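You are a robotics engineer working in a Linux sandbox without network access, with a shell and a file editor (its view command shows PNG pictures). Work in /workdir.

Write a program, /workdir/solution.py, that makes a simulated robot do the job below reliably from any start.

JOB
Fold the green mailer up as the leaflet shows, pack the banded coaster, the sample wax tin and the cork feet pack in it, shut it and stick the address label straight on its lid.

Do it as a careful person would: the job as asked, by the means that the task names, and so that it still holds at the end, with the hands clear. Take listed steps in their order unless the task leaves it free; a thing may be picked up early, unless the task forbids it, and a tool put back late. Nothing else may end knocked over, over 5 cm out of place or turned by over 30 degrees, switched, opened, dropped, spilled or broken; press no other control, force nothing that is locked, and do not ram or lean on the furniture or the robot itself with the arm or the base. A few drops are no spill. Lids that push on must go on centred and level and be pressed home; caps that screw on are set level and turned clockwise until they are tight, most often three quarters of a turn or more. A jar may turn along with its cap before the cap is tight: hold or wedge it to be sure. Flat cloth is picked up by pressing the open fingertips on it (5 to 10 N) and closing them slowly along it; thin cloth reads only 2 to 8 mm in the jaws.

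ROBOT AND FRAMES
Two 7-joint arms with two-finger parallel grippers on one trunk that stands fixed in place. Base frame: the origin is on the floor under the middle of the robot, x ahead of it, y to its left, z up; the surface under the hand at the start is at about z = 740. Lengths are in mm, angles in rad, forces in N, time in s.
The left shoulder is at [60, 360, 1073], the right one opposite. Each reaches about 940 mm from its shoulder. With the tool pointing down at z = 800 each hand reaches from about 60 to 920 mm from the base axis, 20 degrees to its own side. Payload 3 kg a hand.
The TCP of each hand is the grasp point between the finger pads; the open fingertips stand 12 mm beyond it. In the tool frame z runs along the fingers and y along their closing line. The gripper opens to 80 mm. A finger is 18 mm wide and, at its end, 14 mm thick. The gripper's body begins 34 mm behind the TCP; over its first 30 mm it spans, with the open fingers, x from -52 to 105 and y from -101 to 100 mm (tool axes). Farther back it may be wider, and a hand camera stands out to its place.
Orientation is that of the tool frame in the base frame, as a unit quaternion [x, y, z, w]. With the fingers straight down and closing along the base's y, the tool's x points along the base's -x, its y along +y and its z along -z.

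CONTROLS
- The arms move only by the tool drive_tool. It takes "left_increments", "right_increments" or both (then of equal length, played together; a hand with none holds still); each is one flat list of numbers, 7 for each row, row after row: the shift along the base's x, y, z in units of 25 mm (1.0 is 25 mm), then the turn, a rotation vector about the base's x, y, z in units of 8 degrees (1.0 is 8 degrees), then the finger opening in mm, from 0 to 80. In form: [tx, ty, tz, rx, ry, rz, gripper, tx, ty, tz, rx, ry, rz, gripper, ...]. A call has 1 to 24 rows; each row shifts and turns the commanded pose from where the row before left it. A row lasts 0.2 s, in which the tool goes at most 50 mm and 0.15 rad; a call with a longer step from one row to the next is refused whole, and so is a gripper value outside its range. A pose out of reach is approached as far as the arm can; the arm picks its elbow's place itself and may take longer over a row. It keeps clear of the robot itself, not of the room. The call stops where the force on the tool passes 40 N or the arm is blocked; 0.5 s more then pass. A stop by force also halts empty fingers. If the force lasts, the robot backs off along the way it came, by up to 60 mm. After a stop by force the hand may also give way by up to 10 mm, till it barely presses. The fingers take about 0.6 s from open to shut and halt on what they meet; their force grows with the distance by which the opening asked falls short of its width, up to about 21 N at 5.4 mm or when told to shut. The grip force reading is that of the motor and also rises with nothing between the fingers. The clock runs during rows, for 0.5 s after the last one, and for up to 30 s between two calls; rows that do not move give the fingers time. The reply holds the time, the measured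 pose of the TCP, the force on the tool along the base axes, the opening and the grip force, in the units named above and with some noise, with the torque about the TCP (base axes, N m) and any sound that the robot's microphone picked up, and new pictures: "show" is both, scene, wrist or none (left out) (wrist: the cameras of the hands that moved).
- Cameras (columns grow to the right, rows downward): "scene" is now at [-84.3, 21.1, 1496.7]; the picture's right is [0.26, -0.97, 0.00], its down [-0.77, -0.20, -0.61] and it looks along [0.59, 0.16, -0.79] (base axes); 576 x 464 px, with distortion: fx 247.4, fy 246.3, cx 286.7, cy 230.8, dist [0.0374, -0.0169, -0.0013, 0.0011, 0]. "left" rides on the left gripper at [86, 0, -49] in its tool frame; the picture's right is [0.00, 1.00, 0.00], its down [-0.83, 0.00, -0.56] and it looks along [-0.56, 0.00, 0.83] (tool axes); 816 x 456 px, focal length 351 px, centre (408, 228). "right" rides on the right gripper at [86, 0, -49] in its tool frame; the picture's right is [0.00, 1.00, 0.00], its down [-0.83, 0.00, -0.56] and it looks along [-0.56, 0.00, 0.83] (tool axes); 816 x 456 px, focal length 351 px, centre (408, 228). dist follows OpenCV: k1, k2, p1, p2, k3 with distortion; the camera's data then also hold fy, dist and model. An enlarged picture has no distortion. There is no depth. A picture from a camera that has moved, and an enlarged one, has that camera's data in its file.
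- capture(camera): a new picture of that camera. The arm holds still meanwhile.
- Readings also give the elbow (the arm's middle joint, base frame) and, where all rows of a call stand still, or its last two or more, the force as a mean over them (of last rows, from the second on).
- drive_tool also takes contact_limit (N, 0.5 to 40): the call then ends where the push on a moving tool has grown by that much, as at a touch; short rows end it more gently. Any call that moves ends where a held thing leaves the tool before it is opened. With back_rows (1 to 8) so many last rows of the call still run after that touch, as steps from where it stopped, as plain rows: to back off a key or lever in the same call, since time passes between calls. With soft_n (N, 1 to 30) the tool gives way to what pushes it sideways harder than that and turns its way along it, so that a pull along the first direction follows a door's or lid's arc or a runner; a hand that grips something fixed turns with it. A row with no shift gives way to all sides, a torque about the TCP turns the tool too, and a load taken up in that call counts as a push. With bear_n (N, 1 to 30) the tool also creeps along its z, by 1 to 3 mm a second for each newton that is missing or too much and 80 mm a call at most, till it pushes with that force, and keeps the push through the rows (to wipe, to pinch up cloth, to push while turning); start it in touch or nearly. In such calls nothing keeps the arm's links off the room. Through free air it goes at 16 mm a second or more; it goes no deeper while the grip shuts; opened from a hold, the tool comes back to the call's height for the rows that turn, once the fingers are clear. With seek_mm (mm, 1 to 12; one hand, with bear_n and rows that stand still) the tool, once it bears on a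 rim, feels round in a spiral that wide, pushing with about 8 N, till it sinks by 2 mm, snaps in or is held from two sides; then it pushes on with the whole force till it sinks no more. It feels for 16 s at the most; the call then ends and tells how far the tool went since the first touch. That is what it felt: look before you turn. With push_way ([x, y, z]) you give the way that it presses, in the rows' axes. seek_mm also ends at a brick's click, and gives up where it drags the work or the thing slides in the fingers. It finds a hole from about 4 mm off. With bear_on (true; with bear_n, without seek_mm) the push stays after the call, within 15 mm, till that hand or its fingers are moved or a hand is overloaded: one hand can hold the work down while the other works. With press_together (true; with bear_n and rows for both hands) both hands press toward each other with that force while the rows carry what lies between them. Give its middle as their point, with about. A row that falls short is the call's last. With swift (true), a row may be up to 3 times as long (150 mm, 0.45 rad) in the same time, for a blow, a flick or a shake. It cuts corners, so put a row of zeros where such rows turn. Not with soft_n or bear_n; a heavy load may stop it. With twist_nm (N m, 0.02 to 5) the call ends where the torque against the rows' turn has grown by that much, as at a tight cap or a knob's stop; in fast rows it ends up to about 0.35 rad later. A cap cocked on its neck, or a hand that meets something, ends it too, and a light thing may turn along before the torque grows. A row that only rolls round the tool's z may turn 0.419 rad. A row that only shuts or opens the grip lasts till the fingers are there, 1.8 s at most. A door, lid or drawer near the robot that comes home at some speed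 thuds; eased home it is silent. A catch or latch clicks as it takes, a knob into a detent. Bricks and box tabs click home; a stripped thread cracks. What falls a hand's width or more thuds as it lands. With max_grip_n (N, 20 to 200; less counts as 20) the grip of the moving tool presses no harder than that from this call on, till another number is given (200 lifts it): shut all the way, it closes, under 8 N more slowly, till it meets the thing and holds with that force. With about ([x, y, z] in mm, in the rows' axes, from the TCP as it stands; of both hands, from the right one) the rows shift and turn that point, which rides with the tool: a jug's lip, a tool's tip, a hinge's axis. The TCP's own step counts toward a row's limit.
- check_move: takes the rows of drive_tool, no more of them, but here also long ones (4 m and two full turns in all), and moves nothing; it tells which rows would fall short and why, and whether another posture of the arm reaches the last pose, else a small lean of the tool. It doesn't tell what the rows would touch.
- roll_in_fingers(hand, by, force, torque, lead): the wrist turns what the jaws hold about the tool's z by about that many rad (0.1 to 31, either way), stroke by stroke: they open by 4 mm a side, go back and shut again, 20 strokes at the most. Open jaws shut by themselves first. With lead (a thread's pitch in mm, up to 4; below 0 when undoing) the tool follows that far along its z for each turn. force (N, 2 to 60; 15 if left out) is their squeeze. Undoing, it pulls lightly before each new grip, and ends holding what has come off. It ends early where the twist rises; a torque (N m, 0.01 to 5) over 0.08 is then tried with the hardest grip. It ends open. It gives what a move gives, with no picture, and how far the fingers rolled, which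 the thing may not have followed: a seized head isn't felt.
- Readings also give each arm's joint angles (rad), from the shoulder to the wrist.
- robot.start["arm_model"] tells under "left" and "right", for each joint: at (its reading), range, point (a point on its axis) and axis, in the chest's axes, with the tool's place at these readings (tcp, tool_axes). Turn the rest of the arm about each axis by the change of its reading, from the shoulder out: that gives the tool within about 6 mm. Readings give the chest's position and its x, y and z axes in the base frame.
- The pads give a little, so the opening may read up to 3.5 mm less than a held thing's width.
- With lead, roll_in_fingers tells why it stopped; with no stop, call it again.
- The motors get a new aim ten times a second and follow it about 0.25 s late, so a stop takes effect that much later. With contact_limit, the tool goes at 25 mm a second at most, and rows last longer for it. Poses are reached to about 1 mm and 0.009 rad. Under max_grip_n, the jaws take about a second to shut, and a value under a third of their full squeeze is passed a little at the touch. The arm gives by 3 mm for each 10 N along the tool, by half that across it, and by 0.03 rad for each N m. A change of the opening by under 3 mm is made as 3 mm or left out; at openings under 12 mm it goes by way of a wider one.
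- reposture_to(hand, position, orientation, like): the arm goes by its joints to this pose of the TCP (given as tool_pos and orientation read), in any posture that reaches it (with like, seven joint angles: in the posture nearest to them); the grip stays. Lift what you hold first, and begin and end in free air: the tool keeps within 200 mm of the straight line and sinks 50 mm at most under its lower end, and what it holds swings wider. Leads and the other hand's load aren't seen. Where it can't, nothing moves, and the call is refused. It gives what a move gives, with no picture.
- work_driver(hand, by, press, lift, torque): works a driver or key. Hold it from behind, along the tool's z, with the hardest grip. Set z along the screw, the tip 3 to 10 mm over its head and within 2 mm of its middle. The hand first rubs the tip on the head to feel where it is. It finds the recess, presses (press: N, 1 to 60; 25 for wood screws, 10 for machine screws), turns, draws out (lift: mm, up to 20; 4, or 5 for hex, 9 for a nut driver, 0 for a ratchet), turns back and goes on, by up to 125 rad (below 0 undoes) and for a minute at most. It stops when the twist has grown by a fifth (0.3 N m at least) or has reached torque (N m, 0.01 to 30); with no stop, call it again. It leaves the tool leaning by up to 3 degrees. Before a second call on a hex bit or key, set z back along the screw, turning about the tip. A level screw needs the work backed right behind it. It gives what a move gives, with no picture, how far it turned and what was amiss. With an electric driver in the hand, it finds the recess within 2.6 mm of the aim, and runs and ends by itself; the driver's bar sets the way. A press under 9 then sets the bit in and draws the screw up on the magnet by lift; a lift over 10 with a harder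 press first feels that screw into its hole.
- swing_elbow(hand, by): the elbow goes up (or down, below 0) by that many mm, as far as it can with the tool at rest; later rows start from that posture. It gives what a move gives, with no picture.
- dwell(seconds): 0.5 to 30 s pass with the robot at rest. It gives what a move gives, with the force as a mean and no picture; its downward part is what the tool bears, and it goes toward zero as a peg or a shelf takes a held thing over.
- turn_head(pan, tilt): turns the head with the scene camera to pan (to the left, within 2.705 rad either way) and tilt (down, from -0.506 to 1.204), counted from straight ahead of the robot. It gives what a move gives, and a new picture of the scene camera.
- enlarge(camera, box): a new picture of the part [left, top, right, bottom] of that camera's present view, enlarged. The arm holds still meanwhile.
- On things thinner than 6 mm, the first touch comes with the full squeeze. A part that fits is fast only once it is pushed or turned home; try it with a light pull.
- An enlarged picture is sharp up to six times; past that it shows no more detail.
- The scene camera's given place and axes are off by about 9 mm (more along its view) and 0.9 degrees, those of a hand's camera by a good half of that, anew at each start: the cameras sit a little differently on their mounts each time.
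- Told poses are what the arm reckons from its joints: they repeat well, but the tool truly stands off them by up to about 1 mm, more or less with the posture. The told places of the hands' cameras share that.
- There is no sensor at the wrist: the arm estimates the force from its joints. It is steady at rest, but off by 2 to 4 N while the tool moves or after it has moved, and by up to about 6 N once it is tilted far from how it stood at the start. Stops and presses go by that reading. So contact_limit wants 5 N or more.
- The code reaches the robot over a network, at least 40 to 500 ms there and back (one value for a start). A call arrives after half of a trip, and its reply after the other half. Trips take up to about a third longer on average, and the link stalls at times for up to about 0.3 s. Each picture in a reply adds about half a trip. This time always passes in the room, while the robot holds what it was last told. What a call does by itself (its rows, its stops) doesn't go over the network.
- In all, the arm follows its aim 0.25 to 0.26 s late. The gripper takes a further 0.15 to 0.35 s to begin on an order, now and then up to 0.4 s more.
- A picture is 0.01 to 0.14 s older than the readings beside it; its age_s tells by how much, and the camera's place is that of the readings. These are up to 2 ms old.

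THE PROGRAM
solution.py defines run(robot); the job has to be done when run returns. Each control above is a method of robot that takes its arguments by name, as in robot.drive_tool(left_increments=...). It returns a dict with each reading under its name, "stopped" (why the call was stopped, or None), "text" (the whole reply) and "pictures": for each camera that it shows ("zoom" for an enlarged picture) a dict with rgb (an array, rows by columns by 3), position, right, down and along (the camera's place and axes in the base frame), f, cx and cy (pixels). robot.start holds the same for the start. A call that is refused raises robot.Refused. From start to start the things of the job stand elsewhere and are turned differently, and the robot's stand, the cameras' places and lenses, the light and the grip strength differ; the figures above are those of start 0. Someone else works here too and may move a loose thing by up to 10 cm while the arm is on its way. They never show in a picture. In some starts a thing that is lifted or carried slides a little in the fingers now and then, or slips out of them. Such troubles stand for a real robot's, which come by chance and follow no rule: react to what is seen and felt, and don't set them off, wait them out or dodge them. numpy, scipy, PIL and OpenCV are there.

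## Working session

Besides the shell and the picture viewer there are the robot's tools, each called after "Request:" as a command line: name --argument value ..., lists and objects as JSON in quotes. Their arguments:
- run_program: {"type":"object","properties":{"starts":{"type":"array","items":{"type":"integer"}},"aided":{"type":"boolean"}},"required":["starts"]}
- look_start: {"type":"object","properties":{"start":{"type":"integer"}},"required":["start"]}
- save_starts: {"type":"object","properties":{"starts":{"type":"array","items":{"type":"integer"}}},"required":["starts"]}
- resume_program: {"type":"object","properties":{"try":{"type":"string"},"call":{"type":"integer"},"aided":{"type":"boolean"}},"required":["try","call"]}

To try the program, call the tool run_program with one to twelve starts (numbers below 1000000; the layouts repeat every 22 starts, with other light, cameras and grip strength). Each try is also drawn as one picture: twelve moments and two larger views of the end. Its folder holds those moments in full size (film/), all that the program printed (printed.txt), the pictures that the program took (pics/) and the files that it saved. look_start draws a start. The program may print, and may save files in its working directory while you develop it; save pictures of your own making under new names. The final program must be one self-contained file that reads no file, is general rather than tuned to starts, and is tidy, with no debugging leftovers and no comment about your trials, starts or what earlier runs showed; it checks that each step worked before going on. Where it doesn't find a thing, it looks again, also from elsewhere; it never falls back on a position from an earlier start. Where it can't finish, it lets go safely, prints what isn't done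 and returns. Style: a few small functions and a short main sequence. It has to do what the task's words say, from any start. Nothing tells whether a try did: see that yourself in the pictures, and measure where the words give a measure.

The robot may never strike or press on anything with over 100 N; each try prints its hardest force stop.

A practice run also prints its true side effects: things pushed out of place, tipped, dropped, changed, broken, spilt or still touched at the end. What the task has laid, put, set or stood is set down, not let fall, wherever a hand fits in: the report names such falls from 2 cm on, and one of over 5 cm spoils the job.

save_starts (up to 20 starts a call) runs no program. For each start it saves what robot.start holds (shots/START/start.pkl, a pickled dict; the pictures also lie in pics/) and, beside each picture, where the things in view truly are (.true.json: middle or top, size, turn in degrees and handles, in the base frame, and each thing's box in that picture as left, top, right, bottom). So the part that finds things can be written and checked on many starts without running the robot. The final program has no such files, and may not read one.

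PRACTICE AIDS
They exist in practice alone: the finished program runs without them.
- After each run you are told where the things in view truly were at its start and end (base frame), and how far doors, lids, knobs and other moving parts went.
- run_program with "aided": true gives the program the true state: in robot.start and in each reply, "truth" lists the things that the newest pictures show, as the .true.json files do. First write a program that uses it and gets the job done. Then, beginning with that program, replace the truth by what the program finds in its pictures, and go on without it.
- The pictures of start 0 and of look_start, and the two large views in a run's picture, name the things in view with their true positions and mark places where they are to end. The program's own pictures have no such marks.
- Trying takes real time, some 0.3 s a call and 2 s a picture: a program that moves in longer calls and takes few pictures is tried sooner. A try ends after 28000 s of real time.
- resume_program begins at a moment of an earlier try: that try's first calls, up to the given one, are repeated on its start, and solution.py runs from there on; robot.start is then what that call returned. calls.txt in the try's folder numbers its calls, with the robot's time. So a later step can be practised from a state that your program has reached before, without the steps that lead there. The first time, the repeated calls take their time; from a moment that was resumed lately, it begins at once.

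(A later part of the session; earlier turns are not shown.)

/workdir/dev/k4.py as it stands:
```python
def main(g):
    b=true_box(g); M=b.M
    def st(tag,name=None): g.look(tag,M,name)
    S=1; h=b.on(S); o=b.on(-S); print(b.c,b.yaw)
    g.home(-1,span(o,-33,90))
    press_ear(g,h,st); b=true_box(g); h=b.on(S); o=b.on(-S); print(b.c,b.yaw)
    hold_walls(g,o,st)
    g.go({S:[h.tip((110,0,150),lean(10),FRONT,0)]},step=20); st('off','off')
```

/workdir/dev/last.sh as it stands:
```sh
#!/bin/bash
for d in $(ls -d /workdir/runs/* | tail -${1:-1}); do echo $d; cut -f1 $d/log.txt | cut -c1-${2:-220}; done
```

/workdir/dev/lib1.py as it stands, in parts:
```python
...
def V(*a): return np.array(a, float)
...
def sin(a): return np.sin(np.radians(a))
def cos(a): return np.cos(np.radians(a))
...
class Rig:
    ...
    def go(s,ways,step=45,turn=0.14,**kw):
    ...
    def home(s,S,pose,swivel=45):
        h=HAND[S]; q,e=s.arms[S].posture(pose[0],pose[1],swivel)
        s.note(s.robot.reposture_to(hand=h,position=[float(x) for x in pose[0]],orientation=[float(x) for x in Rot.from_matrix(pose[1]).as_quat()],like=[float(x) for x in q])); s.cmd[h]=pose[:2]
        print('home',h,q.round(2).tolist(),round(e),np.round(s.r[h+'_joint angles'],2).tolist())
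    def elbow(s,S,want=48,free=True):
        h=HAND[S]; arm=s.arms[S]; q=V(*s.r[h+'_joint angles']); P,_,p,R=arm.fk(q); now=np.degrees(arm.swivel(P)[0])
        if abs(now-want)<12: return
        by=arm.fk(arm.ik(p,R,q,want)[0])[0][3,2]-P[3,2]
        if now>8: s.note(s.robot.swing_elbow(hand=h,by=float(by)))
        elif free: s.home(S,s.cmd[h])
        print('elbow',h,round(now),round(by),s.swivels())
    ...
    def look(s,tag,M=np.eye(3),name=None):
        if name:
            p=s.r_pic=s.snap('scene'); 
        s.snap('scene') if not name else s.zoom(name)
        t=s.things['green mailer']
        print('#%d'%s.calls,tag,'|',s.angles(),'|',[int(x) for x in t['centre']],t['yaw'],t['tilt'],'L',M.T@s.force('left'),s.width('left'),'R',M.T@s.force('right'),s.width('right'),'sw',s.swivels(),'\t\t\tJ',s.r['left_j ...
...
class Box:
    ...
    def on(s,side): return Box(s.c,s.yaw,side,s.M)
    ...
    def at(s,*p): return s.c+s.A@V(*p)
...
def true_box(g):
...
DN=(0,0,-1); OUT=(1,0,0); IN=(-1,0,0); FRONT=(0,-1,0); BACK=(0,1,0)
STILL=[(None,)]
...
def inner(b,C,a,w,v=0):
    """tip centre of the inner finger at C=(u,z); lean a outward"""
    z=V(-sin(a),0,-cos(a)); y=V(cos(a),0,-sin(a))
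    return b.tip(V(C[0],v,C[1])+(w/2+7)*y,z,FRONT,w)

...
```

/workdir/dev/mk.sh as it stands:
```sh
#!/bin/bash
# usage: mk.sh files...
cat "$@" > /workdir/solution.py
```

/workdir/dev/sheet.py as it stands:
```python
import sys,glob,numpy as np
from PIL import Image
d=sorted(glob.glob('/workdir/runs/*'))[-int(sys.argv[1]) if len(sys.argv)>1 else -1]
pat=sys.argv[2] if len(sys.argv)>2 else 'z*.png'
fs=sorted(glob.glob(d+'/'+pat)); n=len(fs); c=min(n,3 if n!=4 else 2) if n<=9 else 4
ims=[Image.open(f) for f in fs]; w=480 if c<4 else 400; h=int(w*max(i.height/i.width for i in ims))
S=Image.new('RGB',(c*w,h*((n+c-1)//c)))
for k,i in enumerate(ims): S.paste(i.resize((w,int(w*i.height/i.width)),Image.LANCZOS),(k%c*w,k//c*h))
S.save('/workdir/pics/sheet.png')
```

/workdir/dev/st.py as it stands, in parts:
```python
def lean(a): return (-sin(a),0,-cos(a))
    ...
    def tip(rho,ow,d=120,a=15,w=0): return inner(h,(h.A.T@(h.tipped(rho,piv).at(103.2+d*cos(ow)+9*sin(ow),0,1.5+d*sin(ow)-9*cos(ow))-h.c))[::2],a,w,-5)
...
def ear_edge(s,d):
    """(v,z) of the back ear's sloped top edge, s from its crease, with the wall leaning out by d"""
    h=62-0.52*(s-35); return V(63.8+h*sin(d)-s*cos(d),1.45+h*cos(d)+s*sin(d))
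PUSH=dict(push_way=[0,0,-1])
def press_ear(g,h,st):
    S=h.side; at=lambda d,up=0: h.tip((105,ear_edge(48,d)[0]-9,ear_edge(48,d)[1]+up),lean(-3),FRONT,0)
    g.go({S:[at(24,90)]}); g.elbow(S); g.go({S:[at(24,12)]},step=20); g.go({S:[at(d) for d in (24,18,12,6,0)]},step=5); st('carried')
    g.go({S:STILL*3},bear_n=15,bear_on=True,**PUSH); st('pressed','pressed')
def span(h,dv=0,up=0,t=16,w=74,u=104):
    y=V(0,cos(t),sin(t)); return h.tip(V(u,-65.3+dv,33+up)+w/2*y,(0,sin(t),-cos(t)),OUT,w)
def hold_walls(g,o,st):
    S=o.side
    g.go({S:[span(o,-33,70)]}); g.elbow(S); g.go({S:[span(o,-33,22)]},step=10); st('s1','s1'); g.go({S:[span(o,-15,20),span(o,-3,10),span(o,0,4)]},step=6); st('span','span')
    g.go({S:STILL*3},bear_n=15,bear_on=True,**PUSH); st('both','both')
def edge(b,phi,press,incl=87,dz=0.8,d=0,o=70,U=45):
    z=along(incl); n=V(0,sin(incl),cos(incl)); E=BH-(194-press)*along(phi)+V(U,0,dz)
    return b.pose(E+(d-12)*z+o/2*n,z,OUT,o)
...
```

Request:
resume_program --try "067_start1" --call 135 --aided true

```text
start 1: the program crashed; ended at 200 s after 2 calls; force stops 0; side effects: none; picture: runs/068_start1/film.png
truly, at the start (base frame, mm): green mailer middle [410.0, 85.0, 741.0], turned -99.0 degrees; banded coaster middle [322.0, 318.0, 791.0], turned -90.0 degrees; green mailer inside top [414.0, 84.0, 743.0], turned -99.0 degrees; sample wax tin middle [341.0, 425.0, 748.0], turned -175.0 degrees; cork feet pack middle [503.0, 432.0, 748.0], turned 126.0 degrees; address label middle [426.0, -325.0, 815.0], turned -77.0 degrees; green mailer left inner wall middle [443.0, 292.0, 741.0], turned to 0.0 degrees (shut 90.0, open 0.0); green mailer left wall top middle [437.0, 257.0, 741.0], turned to 0.0 degrees (shut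 90.0, open 0.0); coaster stand middle [322.0, 318.0, 748.0], turned -80.0 degrees; green mailer tuck flap middle [693.0, 40.0, 741.0], turned to -0.0 degrees (shut 90.0, open 0.0); green mailer right lid wing middle [584.0, -61.0, 741.0], turned to 0.0 degrees (shut 90.0, open 0.0); green mailer left outer wall middle [432.0, 220.0, 741.0], turned to 0.0 degrees (shut 90.0, open 0.0); green mailer lid middle [601.0, 55.0, 741.0], turned to -0.0 degrees (shut 90.0, open 0.0); green mailer left front ear middle [335.0, 227.0, 741.0], turned to -0.0 degrees (shut 90.0, open 0.0); green mailer left back ear middle [525.0, 197.0, 741.0], turned to 0.0 degrees (shut 90.0, open 0.0); mailer leaflet middle [650.0, -335.0, 873.0], turned -94.0 degrees
truly, at the end (base frame, mm): green mailer middle [428.0, 77.0, 741.0], turned -101.0 degrees; banded coaster middle [322.0, 318.0, 791.0], turned -90.0 degrees; green mailer inside top [432.0, 77.0, 743.0], turned -101.0 degrees; sample wax tin middle [341.0, 425.0, 748.0], turned -175.0 degrees; cork feet pack middle [503.0, 432.0, 748.0], turned 126.0 degrees; address label middle [426.0, -325.0, 815.0], turned -77.0 degrees; green mailer left front ear middle [398.0, 187.0, 782.0], turned to 85.3 degrees (shut 90.0, open 0.0); green mailer right inner wall middle [394.0, -99.0, 816.0], turned to 1.3 degrees (shut 90.0, open 0.0); green mailer front wall middle [352.0, 92.0, 772.0], turned to 66.9 degrees (shut 90.0, open 0.0); green mailer right wall top middle [399.0, -74.0, 790.0], turned to 1.2 degrees (shut 90.0, open 0.0); green mailer left back ear middle [498.0, 170.0, 783.0], turned to 80.8 degrees (shut 90.0, open 0.0); green mailer left outer wall middle [454.0, 212.0, 742.0], turned to 0.4 degrees (shut 90.0, open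 0.0); green mailer right lid wing middle [522.0, -60.0, 860.0], turned to 0.3 degrees (shut 90.0, open 0.0); green mailer right outer wall middle [404.0, -48.0, 765.0], turned to 43.5 degrees (shut 90.0, open 0.0); green mailer left wall top middle [461.0, 248.0, 742.0], turned to 1.0 degrees (shut 90.0, open 0.0); green mailer right back ear middle [459.0, -37.0, 782.0], turned to 76.9 degrees (shut 90.0, open 0.0)
truly, parts that move: green mailer left inner wall turns from 90 (shut) to 0 (open) degrees: 0 at the start, 0 to 4.4 on the way, 1.1 at the end; green mailer left wall top turns from 90 (shut) to 0 (open) degrees: 0 at the start, 0 to 5.2 on the way, 1 at the end; green mailer tuck flap turns from 90 (shut) to 0 (open) degrees: -0 at the start, -0 to -0 on the way, -0 at the end; green mailer right lid wing turns from 90 (shut) to 0 (open) degrees: 0 at the start, 0 to 0.3 on the way, 0.3 at the end; green mailer left outer wall turns from 90 (shut) to 0 (open) degrees: 0 at the start, 0 to 14.2 on the way, 0.4 at the end; green mailer lid turns from 90 (shut) to 0 (open) degrees: -0 at the start, -0.2 to -0 on the way, -0.2 at the end; green mailer left front ear turns from 90 (shut) to 0 (open) degrees: -0 at the start, -0 to 85.7 on the way, 85.3 at the end; green mailer left back ear turns from 90 (shut) to 0 (open) degrees: 0 at the start, 0 to 81.2 on the way, 80.8 at the end
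Traceback (most recent call last):
  File "solution.py", line 18, in run
    try: main(g)
         ~~~~^^^
  File "solution.py", line 279, in main
    g.home(-1,span(o,-33,90))
    ~~~~~~^^^^^^^^^^^^^^^^^^^
  File "solution.py", line 74, in home
    s.note(s.robot.reposture_to(hand=h,position=[float(x) for x in pose[0]],orientation=[float(x) for x in Rot.from_matrix(pose[1]).as_quat()],like=[float(x) for x in q])); s.cmd[h]=pose[:2]
           ~~~~~~~~~~~~~~~~~~~~^^^^^^^^^^^^^^^^^^^^^^^^^^^^^^^^^^^^^^^^^^^^^^^^^^^^^^^^^^^^^^^^^^^^^^^^^^^^^^^^^^^^^^^^^^^^^^^^^^^^^^^^^^^^^^^^^^^^^^^^^^^^^^^^^^^^^^^^^^^
Refused: it found no way there; nothing moved
```

```bash
cd /workdir; dev/last.sh; python3 dev/sheet.py
```

```text
/workdir/runs/068_start1
[427.7  77.3 740. ] -100.83389977032877Traceback (most recent call last):
  File "/workdir/dev/sheet.py", line 6, in <module>
    ims=[Image.open(f) for f in fs]; w=480 if c<4 else 400; h=int(w*max(i.height/i.width for i in ims))
                                                                    ~~~^^^^^^^^^^^^^^^^^^^^^^^^^^^^^^^
ValueError: max() iterable argument is empty
```

View /workdir/pics/sheet.png

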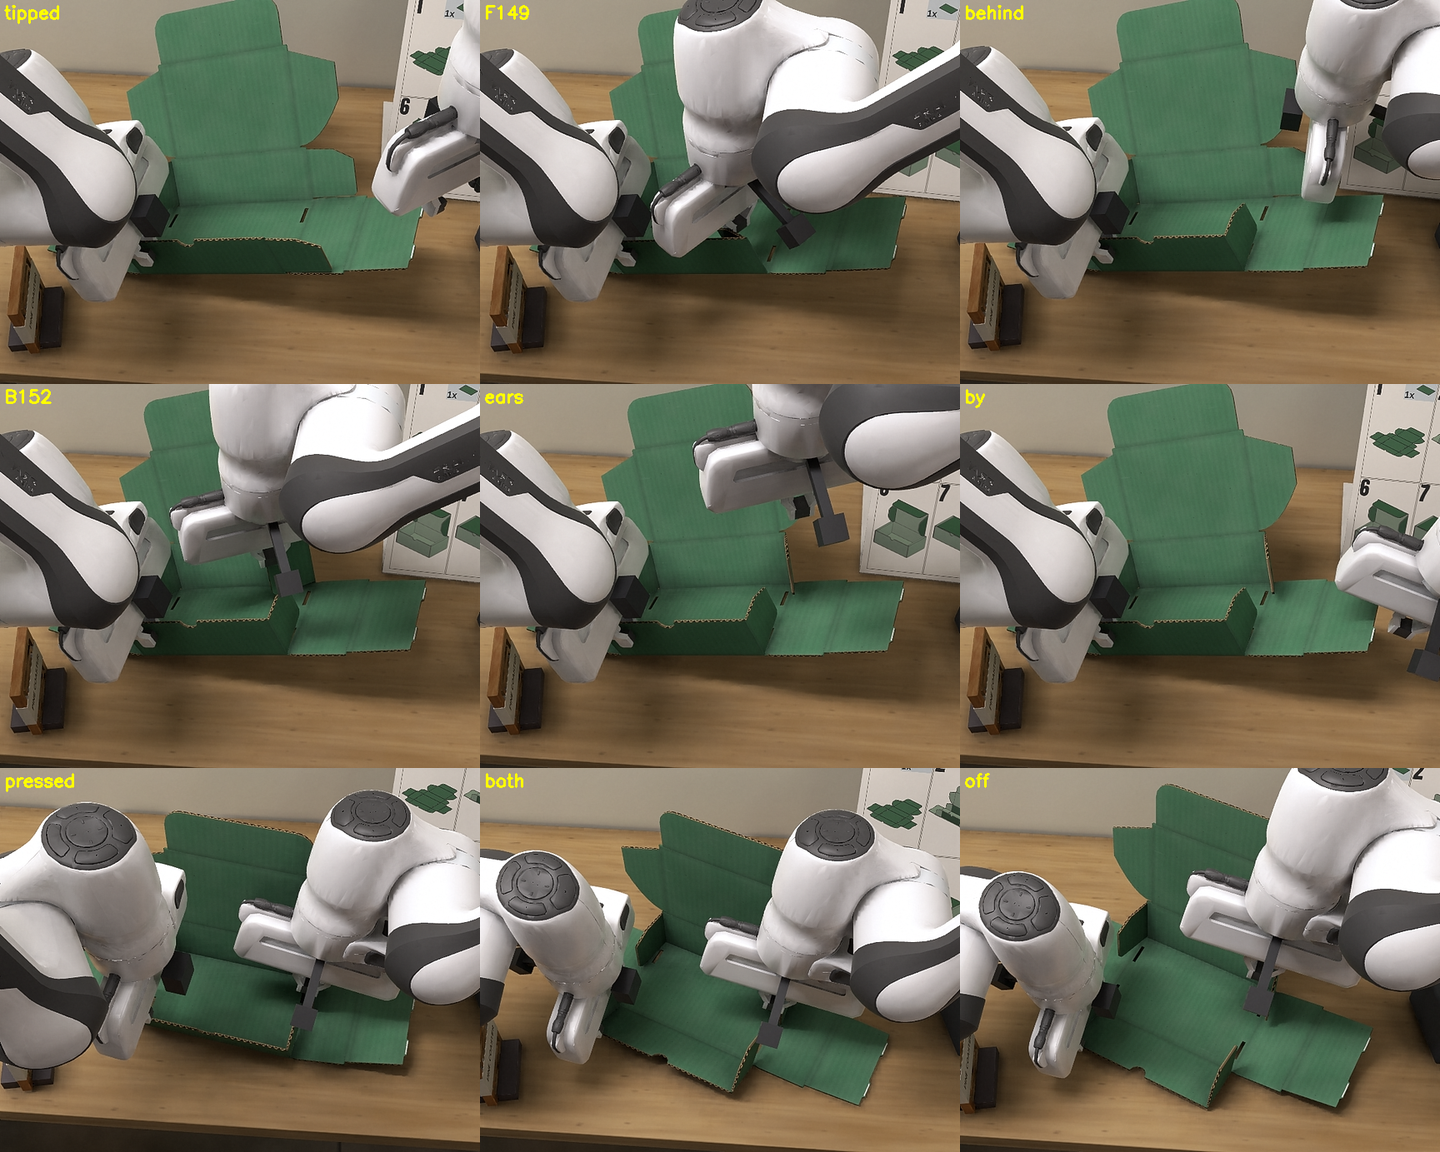

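```bash
cd /workdir; sed -i '/g.home(-1,span/d' dev/k4.py; dev/mk.sh dev/lib1.py dev/st.py dev/k4.py
```

```text
(no output)
```

Request:
resume_program --try "067_start1" --call 135 --aided true

```text
start 1: the program crashed; ended at 209 s after 10 calls; force stops 0; side effects: pk box right back ear is still touched; picture: runs/069_start1/film.png
truly, at the start (base frame, mm): green mailer middle [410.0, 85.0, 741.0], turned -99.0 degrees; banded coaster middle [322.0, 318.0, 791.0], turned -90.0 degrees; green mailer inside top [414.0, 84.0, 743.0], turned -99.0 degrees; sample wax tin middle [341.0, 425.0, 748.0], turned -175.0 degrees; cork feet pack middle [503.0, 432.0, 748.0], turned 126.0 degrees; address label middle [426.0, -325.0, 815.0], turned -77.0 degrees; green mailer left inner wall middle [443.0, 292.0, 741.0], turned to 0.0 degrees (shut 90.0, open 0.0); green mailer left wall top middle [437.0, 257.0, 741.0], turned to 0.0 degrees (shut 90.0, open 0.0); coaster stand middle [322.0, 318.0, 748.0], turned -80.0 degrees; green mailer tuck flap middle [693.0, 40.0, 741.0], turned to -0.0 degrees (shut 90.0, open 0.0); green mailer right lid wing middle [584.0, -61.0, 741.0], turned to 0.0 degrees (shut 90.0, open 0.0); green mailer left outer wall middle [432.0, 220.0, 741.0], turned to 0.0 degrees (shut 90.0, open 0.0); green mailer lid middle [601.0, 55.0, 741.0], turned to -0.0 degrees (shut 90.0, open 0.0); green mailer left front ear middle [335.0, 227.0, 741.0], turned to -0.0 degrees (shut 90.0, open 0.0); green mailer left back ear middle [525.0, 197.0, 741.0], turned to 0.0 degrees (shut 90.0, open 0.0); mailer leaflet middle [650.0, -335.0, 873.0], turned -94.0 degrees
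truly, at the end (base frame, mm): green mailer middle [432.0, 78.0, 742.0], turned -101.0 degrees; banded coaster middle [322.0, 318.0, 791.0], turned -90.0 degrees; green mailer inside top [436.0, 77.0, 743.0], turned -101.0 degrees; sample wax tin middle [341.0, 425.0, 748.0], turned -175.0 degrees; address label middle [426.0, -325.0, 815.0], turned -77.0 degrees; green mailer right back ear middle [447.0, -33.0, 773.0], turned to 75.9 degrees (shut 90.0, open 0.0); green mailer right front ear middle [364.0, -12.0, 782.0], turned to 87.3 degrees (shut 90.0, open 0.0); green mailer right outer wall middle [407.0, -57.0, 741.0], turned to 0.1 degrees (shut 90.0, open 0.0); green mailer left front ear middle [402.0, 188.0, 783.0], turned to 85.3 degrees (shut 90.0, open 0.0); green mailer right wall top middle [400.0, -93.0, 742.0], turned to 1.0 degrees (shut 90.0, open 0.0); green mailer right inner wall middle [394.0, -128.0, 743.0], turned to 1.1 degrees (shut 90.0, open 0.0); green mailer back wall middle [494.0, 66.0, 775.0], turned to 92.1 degrees (shut 90.0, open 0.0); green mailer left lid wing middle [512.0, 182.0, 872.0], turned to 0.4 degrees (shut 90.0, open 0.0); green mailer front wall middle [357.0, 92.0, 772.0], turned to 66.8 degrees (shut 90.0, open 0.0); green mailer left back ear middle [486.0, 174.0, 773.0], turned to 80.8 degrees (shut 90.0, open 0.0); green mailer lid middle [491.0, 67.0, 871.0], turned to -0.1 degrees (shut 90.0, open 0.0)
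truly, parts that move: green mailer left inner wall turns from 90 (shut) to 0 (open) degrees: 0 at the start, 0 to 0 on the way, 0 at the end; green mailer left wall top turns from 90 (shut) to 0 (open) degrees: 0 at the start, 0 to 1 on the way, 1 at the end; green mailer tuck flap turns from 90 (shut) to 0 (open) degrees: -0 at the start, -0 to -0 on the way, -0 at the end; green mailer right lid wing turns from 90 (shut) to 0 (open) degrees: 0 at the start, 0 to 0.3 on the way, 0.3 at the end; green mailer left outer wall turns from 90 (shut) to 0 (open) degrees: 0 at the start, 0 to 0.4 on the way, 0.4 at the end; green mailer lid turns from 90 (shut) to 0 (open) degrees: -0 at the start, -0.2 to -0 on the way, -0.1 at the end; green mailer left front ear turns from 90 (shut) to 0 (open) degrees: -0 at the start, -0 to 85.3 on the way, 85.3 at the end; green mailer left back ear turns from 90 (shut) to 0 (open) degrees: 0 at the start, 0 to 80.8 on the way, 80.8 at the end
Traceback (most recent call last):
  File "solution.py", line 18, in run
    try: main(g)
         ~~~~^^^
  File "solution.py", line 280, in main
    hold_walls(g,o,st)
    ~~~~~~~~~~^^^^^^^^
  File "solution.py", line 223, in hold_walls
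    g.go({S:[span(o,-33,70)]}); g.elbow(S); g.go({S:[span(o,-33,22)]},step=10); st('s1','s1'); g.go({S:[span(o,-15,20),span(o,-3,10),span(o,0,4)]},step=6); st('span','span')
                                ~~~~~~~^^^
  File "solution.py", line 81, in elbow
    elif free: s.home(S,s.cmd[h])
               ~~~~~~^^^^^^^^^^^^
  File "solution.py", line 74, in home
    s.note(s.robot.reposture_to(hand=h,position=[float(x) for x in pose[0]],orientation=[float(x) for x in Rot.from_matrix(pose[1]).as_quat()],like=[float(x) for x in q])); s.cmd[h]=pose[:2]
           ~~~~~~~~~~~~~~~~~~~~^^^^^^^^^^^^^^^^^^^^^^^^^^^^^^^^^^^^^^^^^^^^^^^^^^^^^^^^^^^^^^^^^^^^^^^^^^^^^^^^^^^^^^^^^^^^^^^^^^^^^^^^^^^^^^^^^^^^^^^^^^^^^^^^^^^^^^^^^^^
Refused: it found no way there; nothing moved
```

```bash
cd /workdir; dev/last.sh; python3 dev/sheet.py
```

```text
/workdir/runs/069_start1
[427.7  77.3 740. ] -100.83389977032877
#5 carried | BW=85 FW=67 LBE=81 LFE=85 RBE=77 RFE=87 RIW=1 ROW=33 RWT=1 | [428, 77, 741] -101.0 0 L [ 0.1 -0.7 -0.6] 43.9 R [-0.4 -0.3  5. ] 0.0 sw [2, 38] 
#8 pressed | BW=88 FW=67 LBE=81 LFE=85 RBE=77 RFE=87 RIW=1 ROW=22 RWT=1 | [429, 77, 741] -101.0 0 L [ 0.1 -0.8 -0.6] 43.9 R [-0.1  0.3  9.4] 0.0 sw [2, 38] 
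[429.   77.1 740. ] -100.72002462926285
```

```bash
cd /workdir; python3 - <<'E'
s=open('dev/lib1.py').read()
s=s.replace("        elif free: s.home(S,s.cmd[h])\n","")
open('dev/lib1.py','w').write(s)
s=open('dev/st.py').read()
s=s.replace("h.tip((105,ear_edge","h.tip((100+d*0.3,ear_edge")
open('dev/st.py','w').write(s)
E
dev/mk.sh dev/lib1.py dev/st.py dev/k4.py
```

```text
(no output)
```

Request:
resume_program --try "067_start1" --call 135 --aided true

```text
start 1: the program ran to its end; ended at 217 s after 21 calls; force stops 0; side effects: pk box front is still touched; pk box left back ear is still touched; picture: runs/070_start1/film.png
truly, at the start (base frame, mm): green mailer middle [410.0, 85.0, 741.0], turned -99.0 degrees; banded coaster middle [322.0, 318.0, 791.0], turned -90.0 degrees; green mailer inside top [414.0, 84.0, 743.0], turned -99.0 degrees; sample wax tin middle [341.0, 425.0, 748.0], turned -175.0 degrees; cork feet pack middle [503.0, 432.0, 748.0], turned 126.0 degrees; address label middle [426.0, -325.0, 815.0], turned -77.0 degrees; green mailer left inner wall middle [443.0, 292.0, 741.0], turned to 0.0 degrees (shut 90.0, open 0.0); green mailer left wall top middle [437.0, 257.0, 741.0], turned to 0.0 degrees (shut 90.0, open 0.0); coaster stand middle [322.0, 318.0, 748.0], turned -80.0 degrees; green mailer tuck flap middle [693.0, 40.0, 741.0], turned to -0.0 degrees (shut 90.0, open 0.0); green mailer right lid wing middle [584.0, -61.0, 741.0], turned to 0.0 degrees (shut 90.0, open 0.0); green mailer left outer wall middle [432.0, 220.0, 741.0], turned to 0.0 degrees (shut 90.0, open 0.0); green mailer lid middle [601.0, 55.0, 741.0], turned to -0.0 degrees (shut 90.0, open 0.0); green mailer left front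 ear middle [335.0, 227.0, 741.0], turned to -0.0 degrees (shut 90.0, open 0.0); green mailer left back ear middle [525.0, 197.0, 741.0], turned to 0.0 degrees (shut 90.0, open 0.0); mailer leaflet middle [650.0, -335.0, 873.0], turned -94.0 degrees
truly, at the end (base frame, mm): green mailer middle [435.0, 75.0, 742.0], turned -103.0 degrees; banded coaster middle [322.0, 318.0, 791.0], turned -90.0 degrees; green mailer inside top [439.0, 74.0, 743.0], turned -103.0 degrees; sample wax tin middle [341.0, 425.0, 748.0], turned -175.0 degrees; cork feet pack middle [503.0, 432.0, 748.0], turned 126.0 degrees; address label middle [426.0, -325.0, 815.0], turned -77.0 degrees; green mailer left front ear middle [412.0, 185.0, 781.0], turned to 85.2 degrees (shut 90.0, open 0.0); green mailer right lid wing middle [468.0, -52.0, 872.0], turned to 0.3 degrees (shut 90.0, open 0.0); green mailer left outer wall middle [465.0, 209.0, 742.0], turned to 0.3 degrees (shut 90.0, open 0.0); green mailer left back ear middle [492.0, 169.0, 773.0], turned to 81.9 degrees (shut 90.0, open 0.0); green mailer left wall top middle [473.0, 245.0, 742.0], turned to 1.0 degrees (shut 90.0, open 0.0); green mailer front wall middle [363.0, 92.0, 773.0], turned to 72.4 degrees (shut 90.0, open 0.0); green mailer right front ear middle [367.0, -13.0, 781.0], turned to 87.2 degrees (shut 90.0, open 0.0); green mailer left inner wall middle [481.0, 280.0, 743.0], turned to 1.1 degrees (shut 90.0, open 0.0); green mailer right back ear middle [446.0, -31.0, 773.0], turned to 87.4 degrees (shut 90.0, open 0.0); green mailer right wall top middle [398.0, -85.0, 777.0], turned to 1.1 degrees (shut 90.0, open 0.0)
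truly, parts that move: green mailer left inner wall turns from 90 (shut) to 0 (open) degrees: 0 at the start, 0 to 1.1 on the way, 1.1 at the end; green mailer left wall top turns from 90 (shut) to 0 (open) degrees: 0 at the start, 0 to 1 on the way, 1 at the end; green mailer tuck flap turns from 90 (shut) to 0 (open) degrees: -0 at the start, -0 to -0 on the way, -0 at the end; green mailer right lid wing turns from 90 (shut) to 0 (open) degrees: 0 at the start, 0 to 0.3 on the way, 0.3 at the end; green mailer left outer wall turns from 90 (shut) to 0 (open) degrees: 0 at the start, 0 to 0.4 on the way, 0.3 at the end; green mailer lid turns from 90 (shut) to 0 (open) degrees: -0 at the start, -0.2 to -0 on the way, -0.2 at the end; green mailer left front ear turns from 90 (shut) to 0 (open) degrees: -0 at the start, -0 to 85.3 on the way, 85.2 at the end; green mailer left back ear turns from 90 (shut) to 0 (open) degrees: 0 at the start, 0 to 81.9 on the way, 81.9 at the end
```

```bash
cd /workdir; dev/last.sh; python3 dev/sheet.py
```

```text
/workdir/runs/070_start1
[427.7  77.3 740. ] -100.83389977032877
#5 carried | BW=87 FW=67 LBE=81 LFE=85 RBE=83 RFE=87 RIW=1 ROW=44 RWT=1 | [428, 77, 741] -101.0 0 L [-0.3 -1.7 -0.7] 43.9 R [-0.4 -0.6  4.4] 0.0 sw [2, 38] 
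#8 pressed | BW=90 FW=67 LBE=81 LFE=85 RBE=85 RFE=87 RIW=1 ROW=35 RWT=1 | [428, 77, 741] -101.0 0 L [-0.3 -1.9 -0.7] 43.9 R [ 0.9 -1.  10.8] 0.0 sw [2, 38] 
[428.4  77.1 740. ] -100.85263591495297
elbow left 2 -108 [2, 38]
#12 s1 | BW=90 FW=67 LBE=81 LFE=85 RBE=86 RFE=87 RIW=1 ROW=32 RWT=1 | [429, 77, 742] -101.0 0 L [-0.4 -1.1  0.6] 73.9 R [-0.5 -5.2 14.4] 0.0 sw [-4, 38] 
#15 span | FW=78 LBE=81 LFE=85 LWT=1 RBE=86 RFE=87 RIW=1 ROW=31 RWT=1 | [433, 76, 742] -102.0 0 L [-0.1 -2.4 -0.2] 74.1 R [-0.5 -2.3 13.7] 0.0 sw [-6, 38] 
#18 both | LBE=81 LFE=85 LWT=1 RBE=86 RFE=87 RIW=1 ROW=25 RWT=1 | [434, 76, 741] -103.0 0 L [-2.  -4.8  8.2] 74.0 R [-1.  -2.  13.7] 0.0 sw [-3, 38] 
SHORT right [ -0.8  -0.  -10. ] 0 [-0.8  0.7  1.4  2.5 -1.   0.7  1.6]
#21 off | FW=72 LBE=82 LFE=85 LIW=1 LWT=1 RBE=87 RFE=87 RWT=1 | [435, 75, 742] -103.0 0 L [-0.8 -5.9 16.1] 74.0 R [0.7 1.3 0.3] 0.0 sw [-2, 38] 
```

View /workdir/pics/sheet.png

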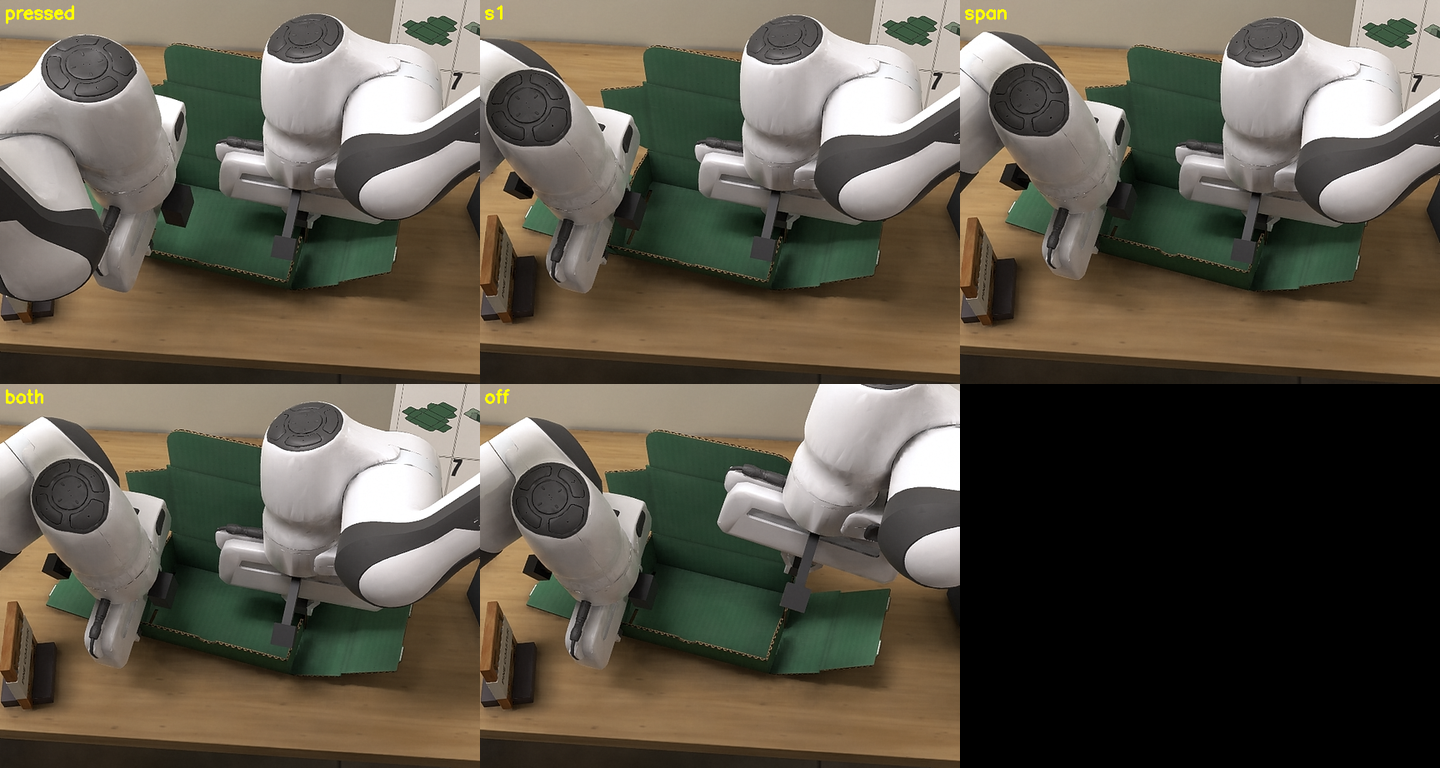

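```bash
cd /workdir; python3 - <<'E'
s=open('dev/st.py').read()
a=s.index('def press_ear'); b=s.index('def edge(')
s=s[:a]+'''def press_ear(g,h,st):
    S=h.side; at=lambda d,up=0: h.tip((98+d*0.4,ear_edge(48,d)[0]-9,ear_edge(48,d)[1]+up),lean(-3),FRONT,0)
    g.go({S:[at(24,90)]}); g.elbow(S); g.go({S:[at(24,12)]},step=20); g.go({S:[at(d) for d in (24,18,12,6,0,-2)]},step=5); st('carried')
    g.go({S:STILL*8},bear_n=27,bear_on=True,**PUSH); st('pressed')
def span(h,dv=0,up=0,t=16,w=80,u=104):
    y=V(0,cos(t),sin(t)); return h.tip(V(u,-65.3+dv,33+up)+w/2*y,(0,sin(t),-cos(t)),OUT,w)
def hold_walls(g,o,st):
    S=o.side
    g.go({S:[span(o,-33,70)]}); g.elbow(S); g.go({S:[span(o,-33,22)]},step=10); g.go({S:[span(o,-15,20),span(o,-5,12),span(o,-3,4)]},step=6); st('span')
    g.go({S:STILL*8},bear_n=14,bear_on=True,**PUSH); st('both')
'''+s[b:]
open('dev/st.py','w').write(s)
E
cat > dev/k4.py <<'E'
def main(g):
    b=true_box(g); M=b.M
    def st(tag,name=None): g.look(tag,M,name)
    S=1; h=b.on(S); o=b.on(-S); print(b.c,b.yaw)
    press_ear(g,h,st); b=true_box(g); h=b.on(S); o=b.on(-S); print(b.c,b.yaw)
    hold_walls(g,o,st)
    g.go({S:[h.tip((105,0,150),lean(0),FRONT,0)]},step=20); st('off','off'); b=true_box(g); h=b.on(S); o=b.on(-S); print(b.c,b.yaw)
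    def tip(ow,d=120,a=15,w=0): return inner(h,(103.2+d*cos(ow)+9*sin(ow),1.5+d*sin(ow)-9*cos(ow)),a,w,-5)
    g.go({S:[inner(h,(260,150),8,0,-5),inner(h,(260,45),5,0,-5),tip(20,125,5)]},step=20); st('under')
    for ow in (35,50,65,80,90):
        g.go({S:[tip(ow)]},step=12); st(ow)
    def roll(phi,a,w): return inner(h,(100-48*sin(phi)+5*cos(phi),72+48*cos(phi)+5*sin(phi)),a,w,-5)
    for a in ((25,20,40),(50,20,70),(75,20,70),(95,15,66),(115,8,58),(130,0,52)):
        g.go({S:[roll(*a)]},step=10); st(a[0],'p%d'%a[0] if a[0] in (50,95,130) else None)
    for w in (36,24,16):
        g.go({S:[h.tip((107-w/2,-5,30),DN,FRONT,w)]},step=5); st('w%d'%w,'w16' if w==16 else None)
E
dev/mk.sh dev/lib1.py dev/st.py dev/k4.py
```

```text
(no output)
```

Request:
resume_program --try "067_start1" --call 135 --aided true

```text
start 1: the program ran to its end; ended at 222 s after 19 calls; force stops 1, the hardest at 40 N; side effects: pk box front is still touched; picture: runs/071_start1/film.png
truly, at the start (base frame, mm): green mailer middle [410.0, 85.0, 741.0], turned -99.0 degrees; banded coaster middle [322.0, 318.0, 791.0], turned -90.0 degrees; green mailer inside top [414.0, 84.0, 743.0], turned -99.0 degrees; sample wax tin middle [341.0, 425.0, 748.0], turned -175.0 degrees; cork feet pack middle [503.0, 432.0, 748.0], turned 126.0 degrees; address label middle [426.0, -325.0, 815.0], turned -77.0 degrees; green mailer left inner wall middle [443.0, 292.0, 741.0], turned to 0.0 degrees (shut 90.0, open 0.0); green mailer left wall top middle [437.0, 257.0, 741.0], turned to 0.0 degrees (shut 90.0, open 0.0); coaster stand middle [322.0, 318.0, 748.0], turned -80.0 degrees; green mailer tuck flap middle [693.0, 40.0, 741.0], turned to -0.0 degrees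 (shut 90.0, open 0.0); green mailer right lid wing middle [584.0, -61.0, 741.0], turned to 0.0 degrees (shut 90.0, open 0.0); green mailer left outer wall middle [432.0, 220.0, 741.0], turned to 0.0 degrees (shut 90.0, open 0.0); green mailer lid middle [601.0, 55.0, 741.0], turned to -0.0 degrees (shut 90.0, open 0.0); green mailer left front ear middle [335.0, 227.0, 741.0], turned to -0.0 degrees (shut 90.0, open 0.0); green mailer left back ear middle [525.0, 197.0, 741.0], turned to 0.0 degrees (shut 90.0, open 0.0); mailer leaflet middle [650.0, -335.0, 873.0], turned -94.0 degrees
truly, at the end (base frame, mm): green mailer middle [441.0, 85.0, 741.0], turned -103.0 degrees; banded coaster middle [322.0, 318.0, 791.0], turned -90.0 degrees; green mailer inside top [445.0, 84.0, 743.0], turned -103.0 degrees; sample wax tin middle [341.0, 425.0, 748.0], turned -175.0 degrees; cork feet pack middle [503.0, 432.0, 748.0], turned 126.0 degrees; green mailer left front ear middle [415.0, 196.0, 782.0], turned to 85.2 degrees (shut 90.0, open 0.0); green mailer right inner wall middle [399.0, -100.0, 805.0], turned to -0.2 degrees (shut 90.0, open 0.0); green mailer left outer wall middle [471.0, 219.0, 741.0], turned to -0.0 degrees (shut 90.0, open 0.0); green mailer right wall top middle [405.0, -71.0, 784.0], turned to -0.2 degrees (shut 90.0, open 0.0); green mailer left back ear middle [510.0, 176.0, 781.0], turned to 81.3 degrees (shut 90.0, open 0.0); green mailer front wall middle [366.0, 102.0, 772.0], turned to 67.9 degrees (shut 90.0, open 0.0); green mailer left wall top middle [479.0, 255.0, 742.0], turned to 0.9 degrees (shut 90.0, open 0.0); green mailer right outer wall middle [412.0, -42.0, 762.0], turned to 36.6 degrees (shut 90.0, open 0.0); green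 mailer left inner wall middle [487.0, 290.0, 743.0], turned to 1.0 degrees (shut 90.0, open 0.0); green mailer right back ear middle [464.0, -29.0, 781.0], turned to 76.9 degrees (shut 90.0, open 0.0); green mailer back wall middle [514.0, 69.0, 773.0], turned to 71.6 degrees (shut 90.0, open 0.0)
truly, parts that move: green mailer left inner wall turns from 90 (shut) to 0 (open) degrees: 0 at the start, 0 to 1 on the way, 1 at the end; green mailer left wall top turns from 90 (shut) to 0 (open) degrees: 0 at the start, 0 to 1 on the way, 0.9 at the end; green mailer tuck flap turns from 90 (shut) to 0 (open) degrees: -0 at the start, -0 to -0 on the way, -0 at the end; green mailer right lid wing turns from 90 (shut) to 0 (open) degrees: 0 at the start, 0 to 0.3 on the way, 0.3 at the end; green mailer left outer wall turns from 90 (shut) to 0 (open) degrees: 0 at the start, -0.1 to 0.4 on the way, -0 at the end; green mailer lid turns from 90 (shut) to 0 (open) degrees: -0 at the start, -0.2 to -0 on the way, -0.1 at the end; green mailer left front ear turns from 90 (shut) to 0 (open) degrees: -0 at the start, -0 to 85.3 on the way, 85.2 at the end; green mailer left back ear turns from 90 (shut) to 0 (open) degrees: 0 at the start, 0 to 81.3 on the way, 81.3 at the end
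```

```bash
cd /workdir; dev/last.sh; python3 dev/sheet.py
```

```text
/workdir/runs/071_start1
[427.7  77.3 740. ] -100.83389977032877
#5 carried | BW=90 FW=67 LBE=81 LFE=85 RBE=86 RFE=87 RIW=1 ROW=43 RWT=1 | [428, 77, 741] -101.0 0 L [ 0.3 -0.6 -0.5] 43.9 R [-0.8  0.9  4.3] 0.0 sw [2, 39] 
#7 pressed | BW=92 FW=67 LBE=81 LFE=85 RBE=88 RFE=87 RIW=1 ROW=40 RWT=1 | [429, 77, 741] -101.0 0 L [ 0.4 -0.5 -0.5] 43.9 R [ 3.3  2.1 27.5] 0.0 sw [2, 38] 
[429.   76.6 740. ] -100.5
elbow left 2 -108 [2, 38]
#11 span | FW=84 LBE=81 LFE=85 LWT=1 RBE=89 RFE=87 RIW=1 ROW=40 RWT=1 | [429, 77, 742] -101.0 0 L [-0.9 -2.3 -0.7] 80.0 R [ 2.2  0.9 27.2] 0.0 sw [-6, 38] 
#13 both | LBE=81 LFE=85 LWT=1 RBE=89 RFE=87 RIW=1 ROW=40 RWT=1 | [430, 77, 741] -101.0 0 L [-1.7 -6.1 12.2] 80.0 R [ 1.3  1.7 26.6] 0.0 sw [-3, 38] 
SHORT right [ -0.7  -0.7 -12.6] 0 [-0.6  0.7  1.4  2.4 -0.9  0.8  1.6]
#16 off | FW=86 LBE=81 LFE=85 LWT=1 RFE=87 RIW=1 RWT=1 | [430, 77, 741] -101.0 0 L [-2.5 -5.1 12.3] 80.0 R [-0.6  0.8  1.7] 0.0 sw [-3, 36] 
[430.   76.6 740. ] -100.52901807924513
NOTE 17 ['stopped in row 17 (right hand): the force on the tool passed its limit at 40 N (the readings are from after the stop); the commanded pose is now the m']
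#19 ABORT | FW=68 LBE=81 LFE=85 LIW=1 LWT=1 RBE=77 ROW=37 | [441, 85, 741] -103.0 0 L [0.  1.9 0.3] 79.9 R [-0.4  1.   3.5] 0.0 sw [-3, 38] 
```

```bash
cd /workdir; sed -n '146,152p' runs/071_start1/calls.txt; cat > dev/k5.py <<'E'
def main(g):
    b=true_box(g); M=b.M
    def st(tag,name=None): g.look(tag,M,name)
    S=1; h=b.on(S); o=b.on(-S); print(b.c,b.yaw)
    def tip(ow,d=120,a=15,w=0): return inner(h,(103.2+d*cos(ow)+9*sin(ow),1.5+d*sin(ow)-9*cos(ow)),a,w,-5)
    g.go({S:[inner(h,(228,150),4,0,-5),inner(h,(228,66),4,0,-5),tip(38,122,4)]},step=20); st('under','under')
    for ow in (50,65,80,90):
        g.go({S:[tip(ow,120,min(15,ow/4))]},step=12); st(ow)
    def roll(phi,a,w): return inner(h,(100-48*sin(phi)+5*cos(phi),72+48*cos(phi)+5*sin(phi)),a,w,-5)
    for a in ((25,20,40),(50,20,70),(75,20,70),(95,15,66),(115,8,58),(130,0,52)):
        g.go({S:[roll(*a)]},step=10); st(a[0],'p%d'%a[0] if a[0] in (50,95,130) else None)
    for w in (36,24,16):
        g.go({S:[h.tip((107-w/2,-5,30),DN,FRONT,w)]},step=5); st('w%d'%w,'w16' if w==16 else None)
E
dev/mk.sh dev/lib1.py dev/st.py dev/k5.py
```

```text
146 213.6 s capture
147 215.9 s drive_tool
148 216.0 s capture
149 217.6 s drive_tool
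150 217.7 s capture
151 217.8 s enlarge
152 222.2 s drive_tool
```

Request:
resume_program --try "071_start1" --call 149 --aided true

```text
start 1: the program ran to its end; ended at 240 s after 34 calls; force stops 0; side effects: pk box right front ear is still touched; pk box right inner is still touched; picture: runs/072_start1/film.png
truly, at the start (base frame, mm): green mailer middle [410.0, 85.0, 741.0], turned -99.0 degrees; banded coaster middle [322.0, 318.0, 791.0], turned -90.0 degrees; green mailer inside top [414.0, 84.0, 743.0], turned -99.0 degrees; sample wax tin middle [341.0, 425.0, 748.0], turned -175.0 degrees; cork feet pack middle [503.0, 432.0, 748.0], turned 126.0 degrees; address label middle [426.0, -325.0, 815.0], turned -77.0 degrees; green mailer left inner wall middle [443.0, 292.0, 741.0], turned to 0.0 degrees (shut 90.0, open 0.0); green mailer left wall top middle [437.0, 257.0, 741.0], turned to 0.0 degrees (shut 90.0, open 0.0); coaster stand middle [322.0, 318.0, 748.0], turned -80.0 degrees; green mailer tuck flap middle [693.0, 40.0, 741.0], turned to -0.0 degrees (shut 90.0, open 0.0); green mailer right lid wing middle [584.0, -61.0, 741.0], turned to 0.0 degrees (shut 90.0, open 0.0); green mailer left outer wall middle [432.0, 220.0, 741.0], turned to 0.0 degrees (shut 90.0, open 0.0); green mailer lid middle [601.0, 55.0, 741.0], turned to -0.0 degrees (shut 90.0, open 0.0); green mailer left front ear middle [335.0, 227.0, 741.0], turned to -0.0 degrees (shut 90.0, open 0.0); green mailer left back ear middle [525.0, 197.0, 741.0], turned to 0.0 degrees (shut 90.0, open 0.0); mailer leaflet middle [650.0, -335.0, 873.0], turned -94.0 degrees
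truly, at the end (base frame, mm): green mailer middle [513.0, 239.0, 741.0], turned -111.0 degrees; banded coaster middle [322.0, 318.0, 791.0], turned -90.0 degrees; sample wax tin middle [341.0, 425.0, 748.0], turned -175.0 degrees; cork feet pack middle [514.0, 493.0, 748.0], turned -160.0 degrees; address label middle [426.0, -325.0, 815.0], turned -77.0 degrees; green mailer right front ear middle [417.0, 159.0, 784.0], turned to 71.8 degrees (shut 90.0, open 0.0); green mailer right inner wall middle [442.0, 57.0, 797.0], turned to -0.4 degrees (shut 90.0, open 0.0); green mailer right outer wall middle [465.0, 116.0, 759.0], turned to 31.6 degrees (shut 90.0, open 0.0); green mailer front wall middle [435.0, 269.0, 769.0], turned to 54.5 degrees (shut 90.0, open 0.0); green mailer right wall top middle [454.0, 86.0, 778.0], turned to -0.6 degrees (shut 90.0, open 0.0); green mailer right back ear middle [523.0, 120.0, 782.0], turned to 76.5 degrees (shut 90.0, open 0.0); coaster stand middle [322.0, 318.0, 748.0], turned -80.0 degrees; green mailer back wall middle [586.0, 210.0, 772.0], turned to 65.4 degrees (shut 90.0, open 0.0); green mailer left front ear middle [495.0, 356.0, 784.0], turned to 84.9 degrees (shut 90.0, open 0.0); green mailer right lid wing middle [581.0, 86.0, 860.0], turned to 1.1 degrees (shut 90.0, open 0.0); green mailer lid middle [624.0, 196.0, 859.0], turned to -0.7 degrees (shut 90.0, open 0.0)
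truly, parts that move: green mailer left inner wall turns from 90 (shut) to 0 (open) degrees: 0 at the start, 0 to 1 on the way, 1 at the end; green mailer left wall top turns from 90 (shut) to 0 (open) degrees: 0 at the start, 0 to 1 on the way, 0.9 at the end; green mailer tuck flap turns from 90 (shut) to 0 (open) degrees: -0 at the start, -0 to -0 on the way, -0 at the end; green mailer right lid wing turns from 90 (shut) to 0 (open) degrees: 0 at the start, 0 to 1.2 on the way, 1.1 at the end; green mailer left outer wall turns from 90 (shut) to 0 (open) degrees: 0 at the start, -0.1 to 0.7 on the way, 0 at the end; green mailer lid turns from 90 (shut) to 0 (open) degrees: -0 at the start, -0.7 to -0 on the way, -0.7 at the end; green mailer left front ear turns from 90 (shut) to 0 (open) degrees: -0 at the start, -0 to 85.3 on the way, 84.9 at the end; green mailer left back ear turns from 90 (shut) to 0 (open) degrees: 0 at the start, 0 to 82.8 on the way, 80.8 at the end
```

```bash
cd /workdir; dev/last.sh; python3 dev/sheet.py
```

```text
/workdir/runs/072_start1
[430.   76.6 740. ] -100.52901807924513
#4 under | FW=83 LBE=82 LFE=85 LIW=1 LWT=1 RIW=15 ROW=30 RWT=15 | [434, 80, 741] -101.0 0 L [-4.7 -1.2 12.8] 80.0 R [ 6.8 -2.   8.3] 0.0 sw [-3, 36] 
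#6 50 | FW=83 LBE=83 LFE=85 LWT=1 RFE=87 RIW=3 ROW=52 RWT=3 | [434, 80, 741] -101.0 0 L [-4.6 -3.  16. ] 80.0 R [ 3.9 -2.5  3. ] 0.0 sw [-3, 37] 
#8 65 | FW=83 LBE=83 LFE=85 LWT=1 RFE=87 RIW=2 ROW=63 RWT=3 | [434, 80, 741] -101.0 0 L [-3.5 -2.6 15.4] 80.0 R [0.9 0.4 2.1] 0.0 sw [-3, 39] 
#10 80 | FW=57 LBE=81 LFE=85 LWT=1 RBE=78 RFE=87 RIW=2 ROW=63 RWT=3 | [452, 106, 742] -103.0 0 L [-1.8 -1.7  2.3] 79.9 R [ 0.7 -1.   2.4] 0.0 sw [-3, 40] 
#12 90 | FW=52 LBE=81 LFE=85 LWT=1 RBE=81 RFE=87 RIW=2 ROW=71 RWT=3 | [457, 107, 742] -104.0 0 L [-1.9 -1.6  1. ] 79.9 R [0.6 0.4 0.1] 0.0 sw [-2, 40] 
#14 25 | BW=67 FW=53 LBE=81 LFE=85 RBE=77 RFE=87 RIW=3 ROW=62 RWT=3 | [473, 150, 743] -107.0 1 L [-1.3 -1.5 -0.2] 79.9 R [0.8 1.  2.6] 40.0 sw [-2, 40] 
#17 50 | BW=67 FW=53 LFE=85 RBE=77 RFE=87 RIW=3 RLW=1 ROW=61 RWT=3 | [481, 168, 742] -109.0 0 L [-1.2 -1.2 -0.1] 79.9 R [ 1.7 -1.3  2.7] 69.9 sw [-2, 40] 
#19 75 | BW=66 FW=53 LFE=85 RBE=77 RFE=87 RIW=2 RLW=1 ROW=49 RWT=2 | [496, 203, 741] -110.0 0 L [-1.1 -1.3  0. ] 79.9 R [-0.4 -0.5  3.3] 70.0 sw [-2, 40] 
#22 95 | BW=66 FW=53 LFE=85 RBE=77 RFE=87 RIW=1 RLW=1 ROW=40 RWT=1 | [506, 222, 741] -111.0 0 L [-0.9 -2.3 -1.4] 79.9 R [ 1.  -0.7  2.6] 66.0 sw [-2, 40] 
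#24 115 | BW=66 FW=53 LBE=81 LFE=85 RBE=77 RFE=87 RLW=1 ROW=37 | [511, 231, 741] -112.0 0 L [-0.5 -1.9 -1.4] 79.9 R [-0.5 -0.3  1.8] 58.0 sw [-2, 40] 
#27 130 | BW=66 FW=54 LFE=85 RBE=76 RFE=76 RLW=1 ROW=34 | [513, 237, 741] -112.0 0 L [-1.1 -1.   0.6] 79.9 R [-0.3  0.7  3.2] 52.0 sw [-2, 40] 
#29 w36 | BW=65 FW=54 LFE=85 RBE=76 RFE=72 RLW=1 ROW=32 | [513, 239, 741] -111.0 0 L [-1.3 -0.8  0.2] 79.9 R [ 2.8 -1.8  3.6] 35.9 sw [-2, 40] 
#31 w24 | BW=65 FW=54 LFE=85 RBE=76 RFE=72 RLW=1 ROW=32 | [513, 239, 741] -111.0 0 L [-1.3 -0.7  0.6] 79.9 R [-1.5  1.1  3.4] 23.9 sw [-2, 39] 
#34 w16 | BW=65 FW=54 LFE=85 RBE=76 RFE=72 RLW=1 ROW=32 | [513, 239, 741] -111.0 0 L [-1.3 -1.   0.5] 79.9 R [-1.6  0.7  1.9] 15.9 sw [-2, 39] 
```

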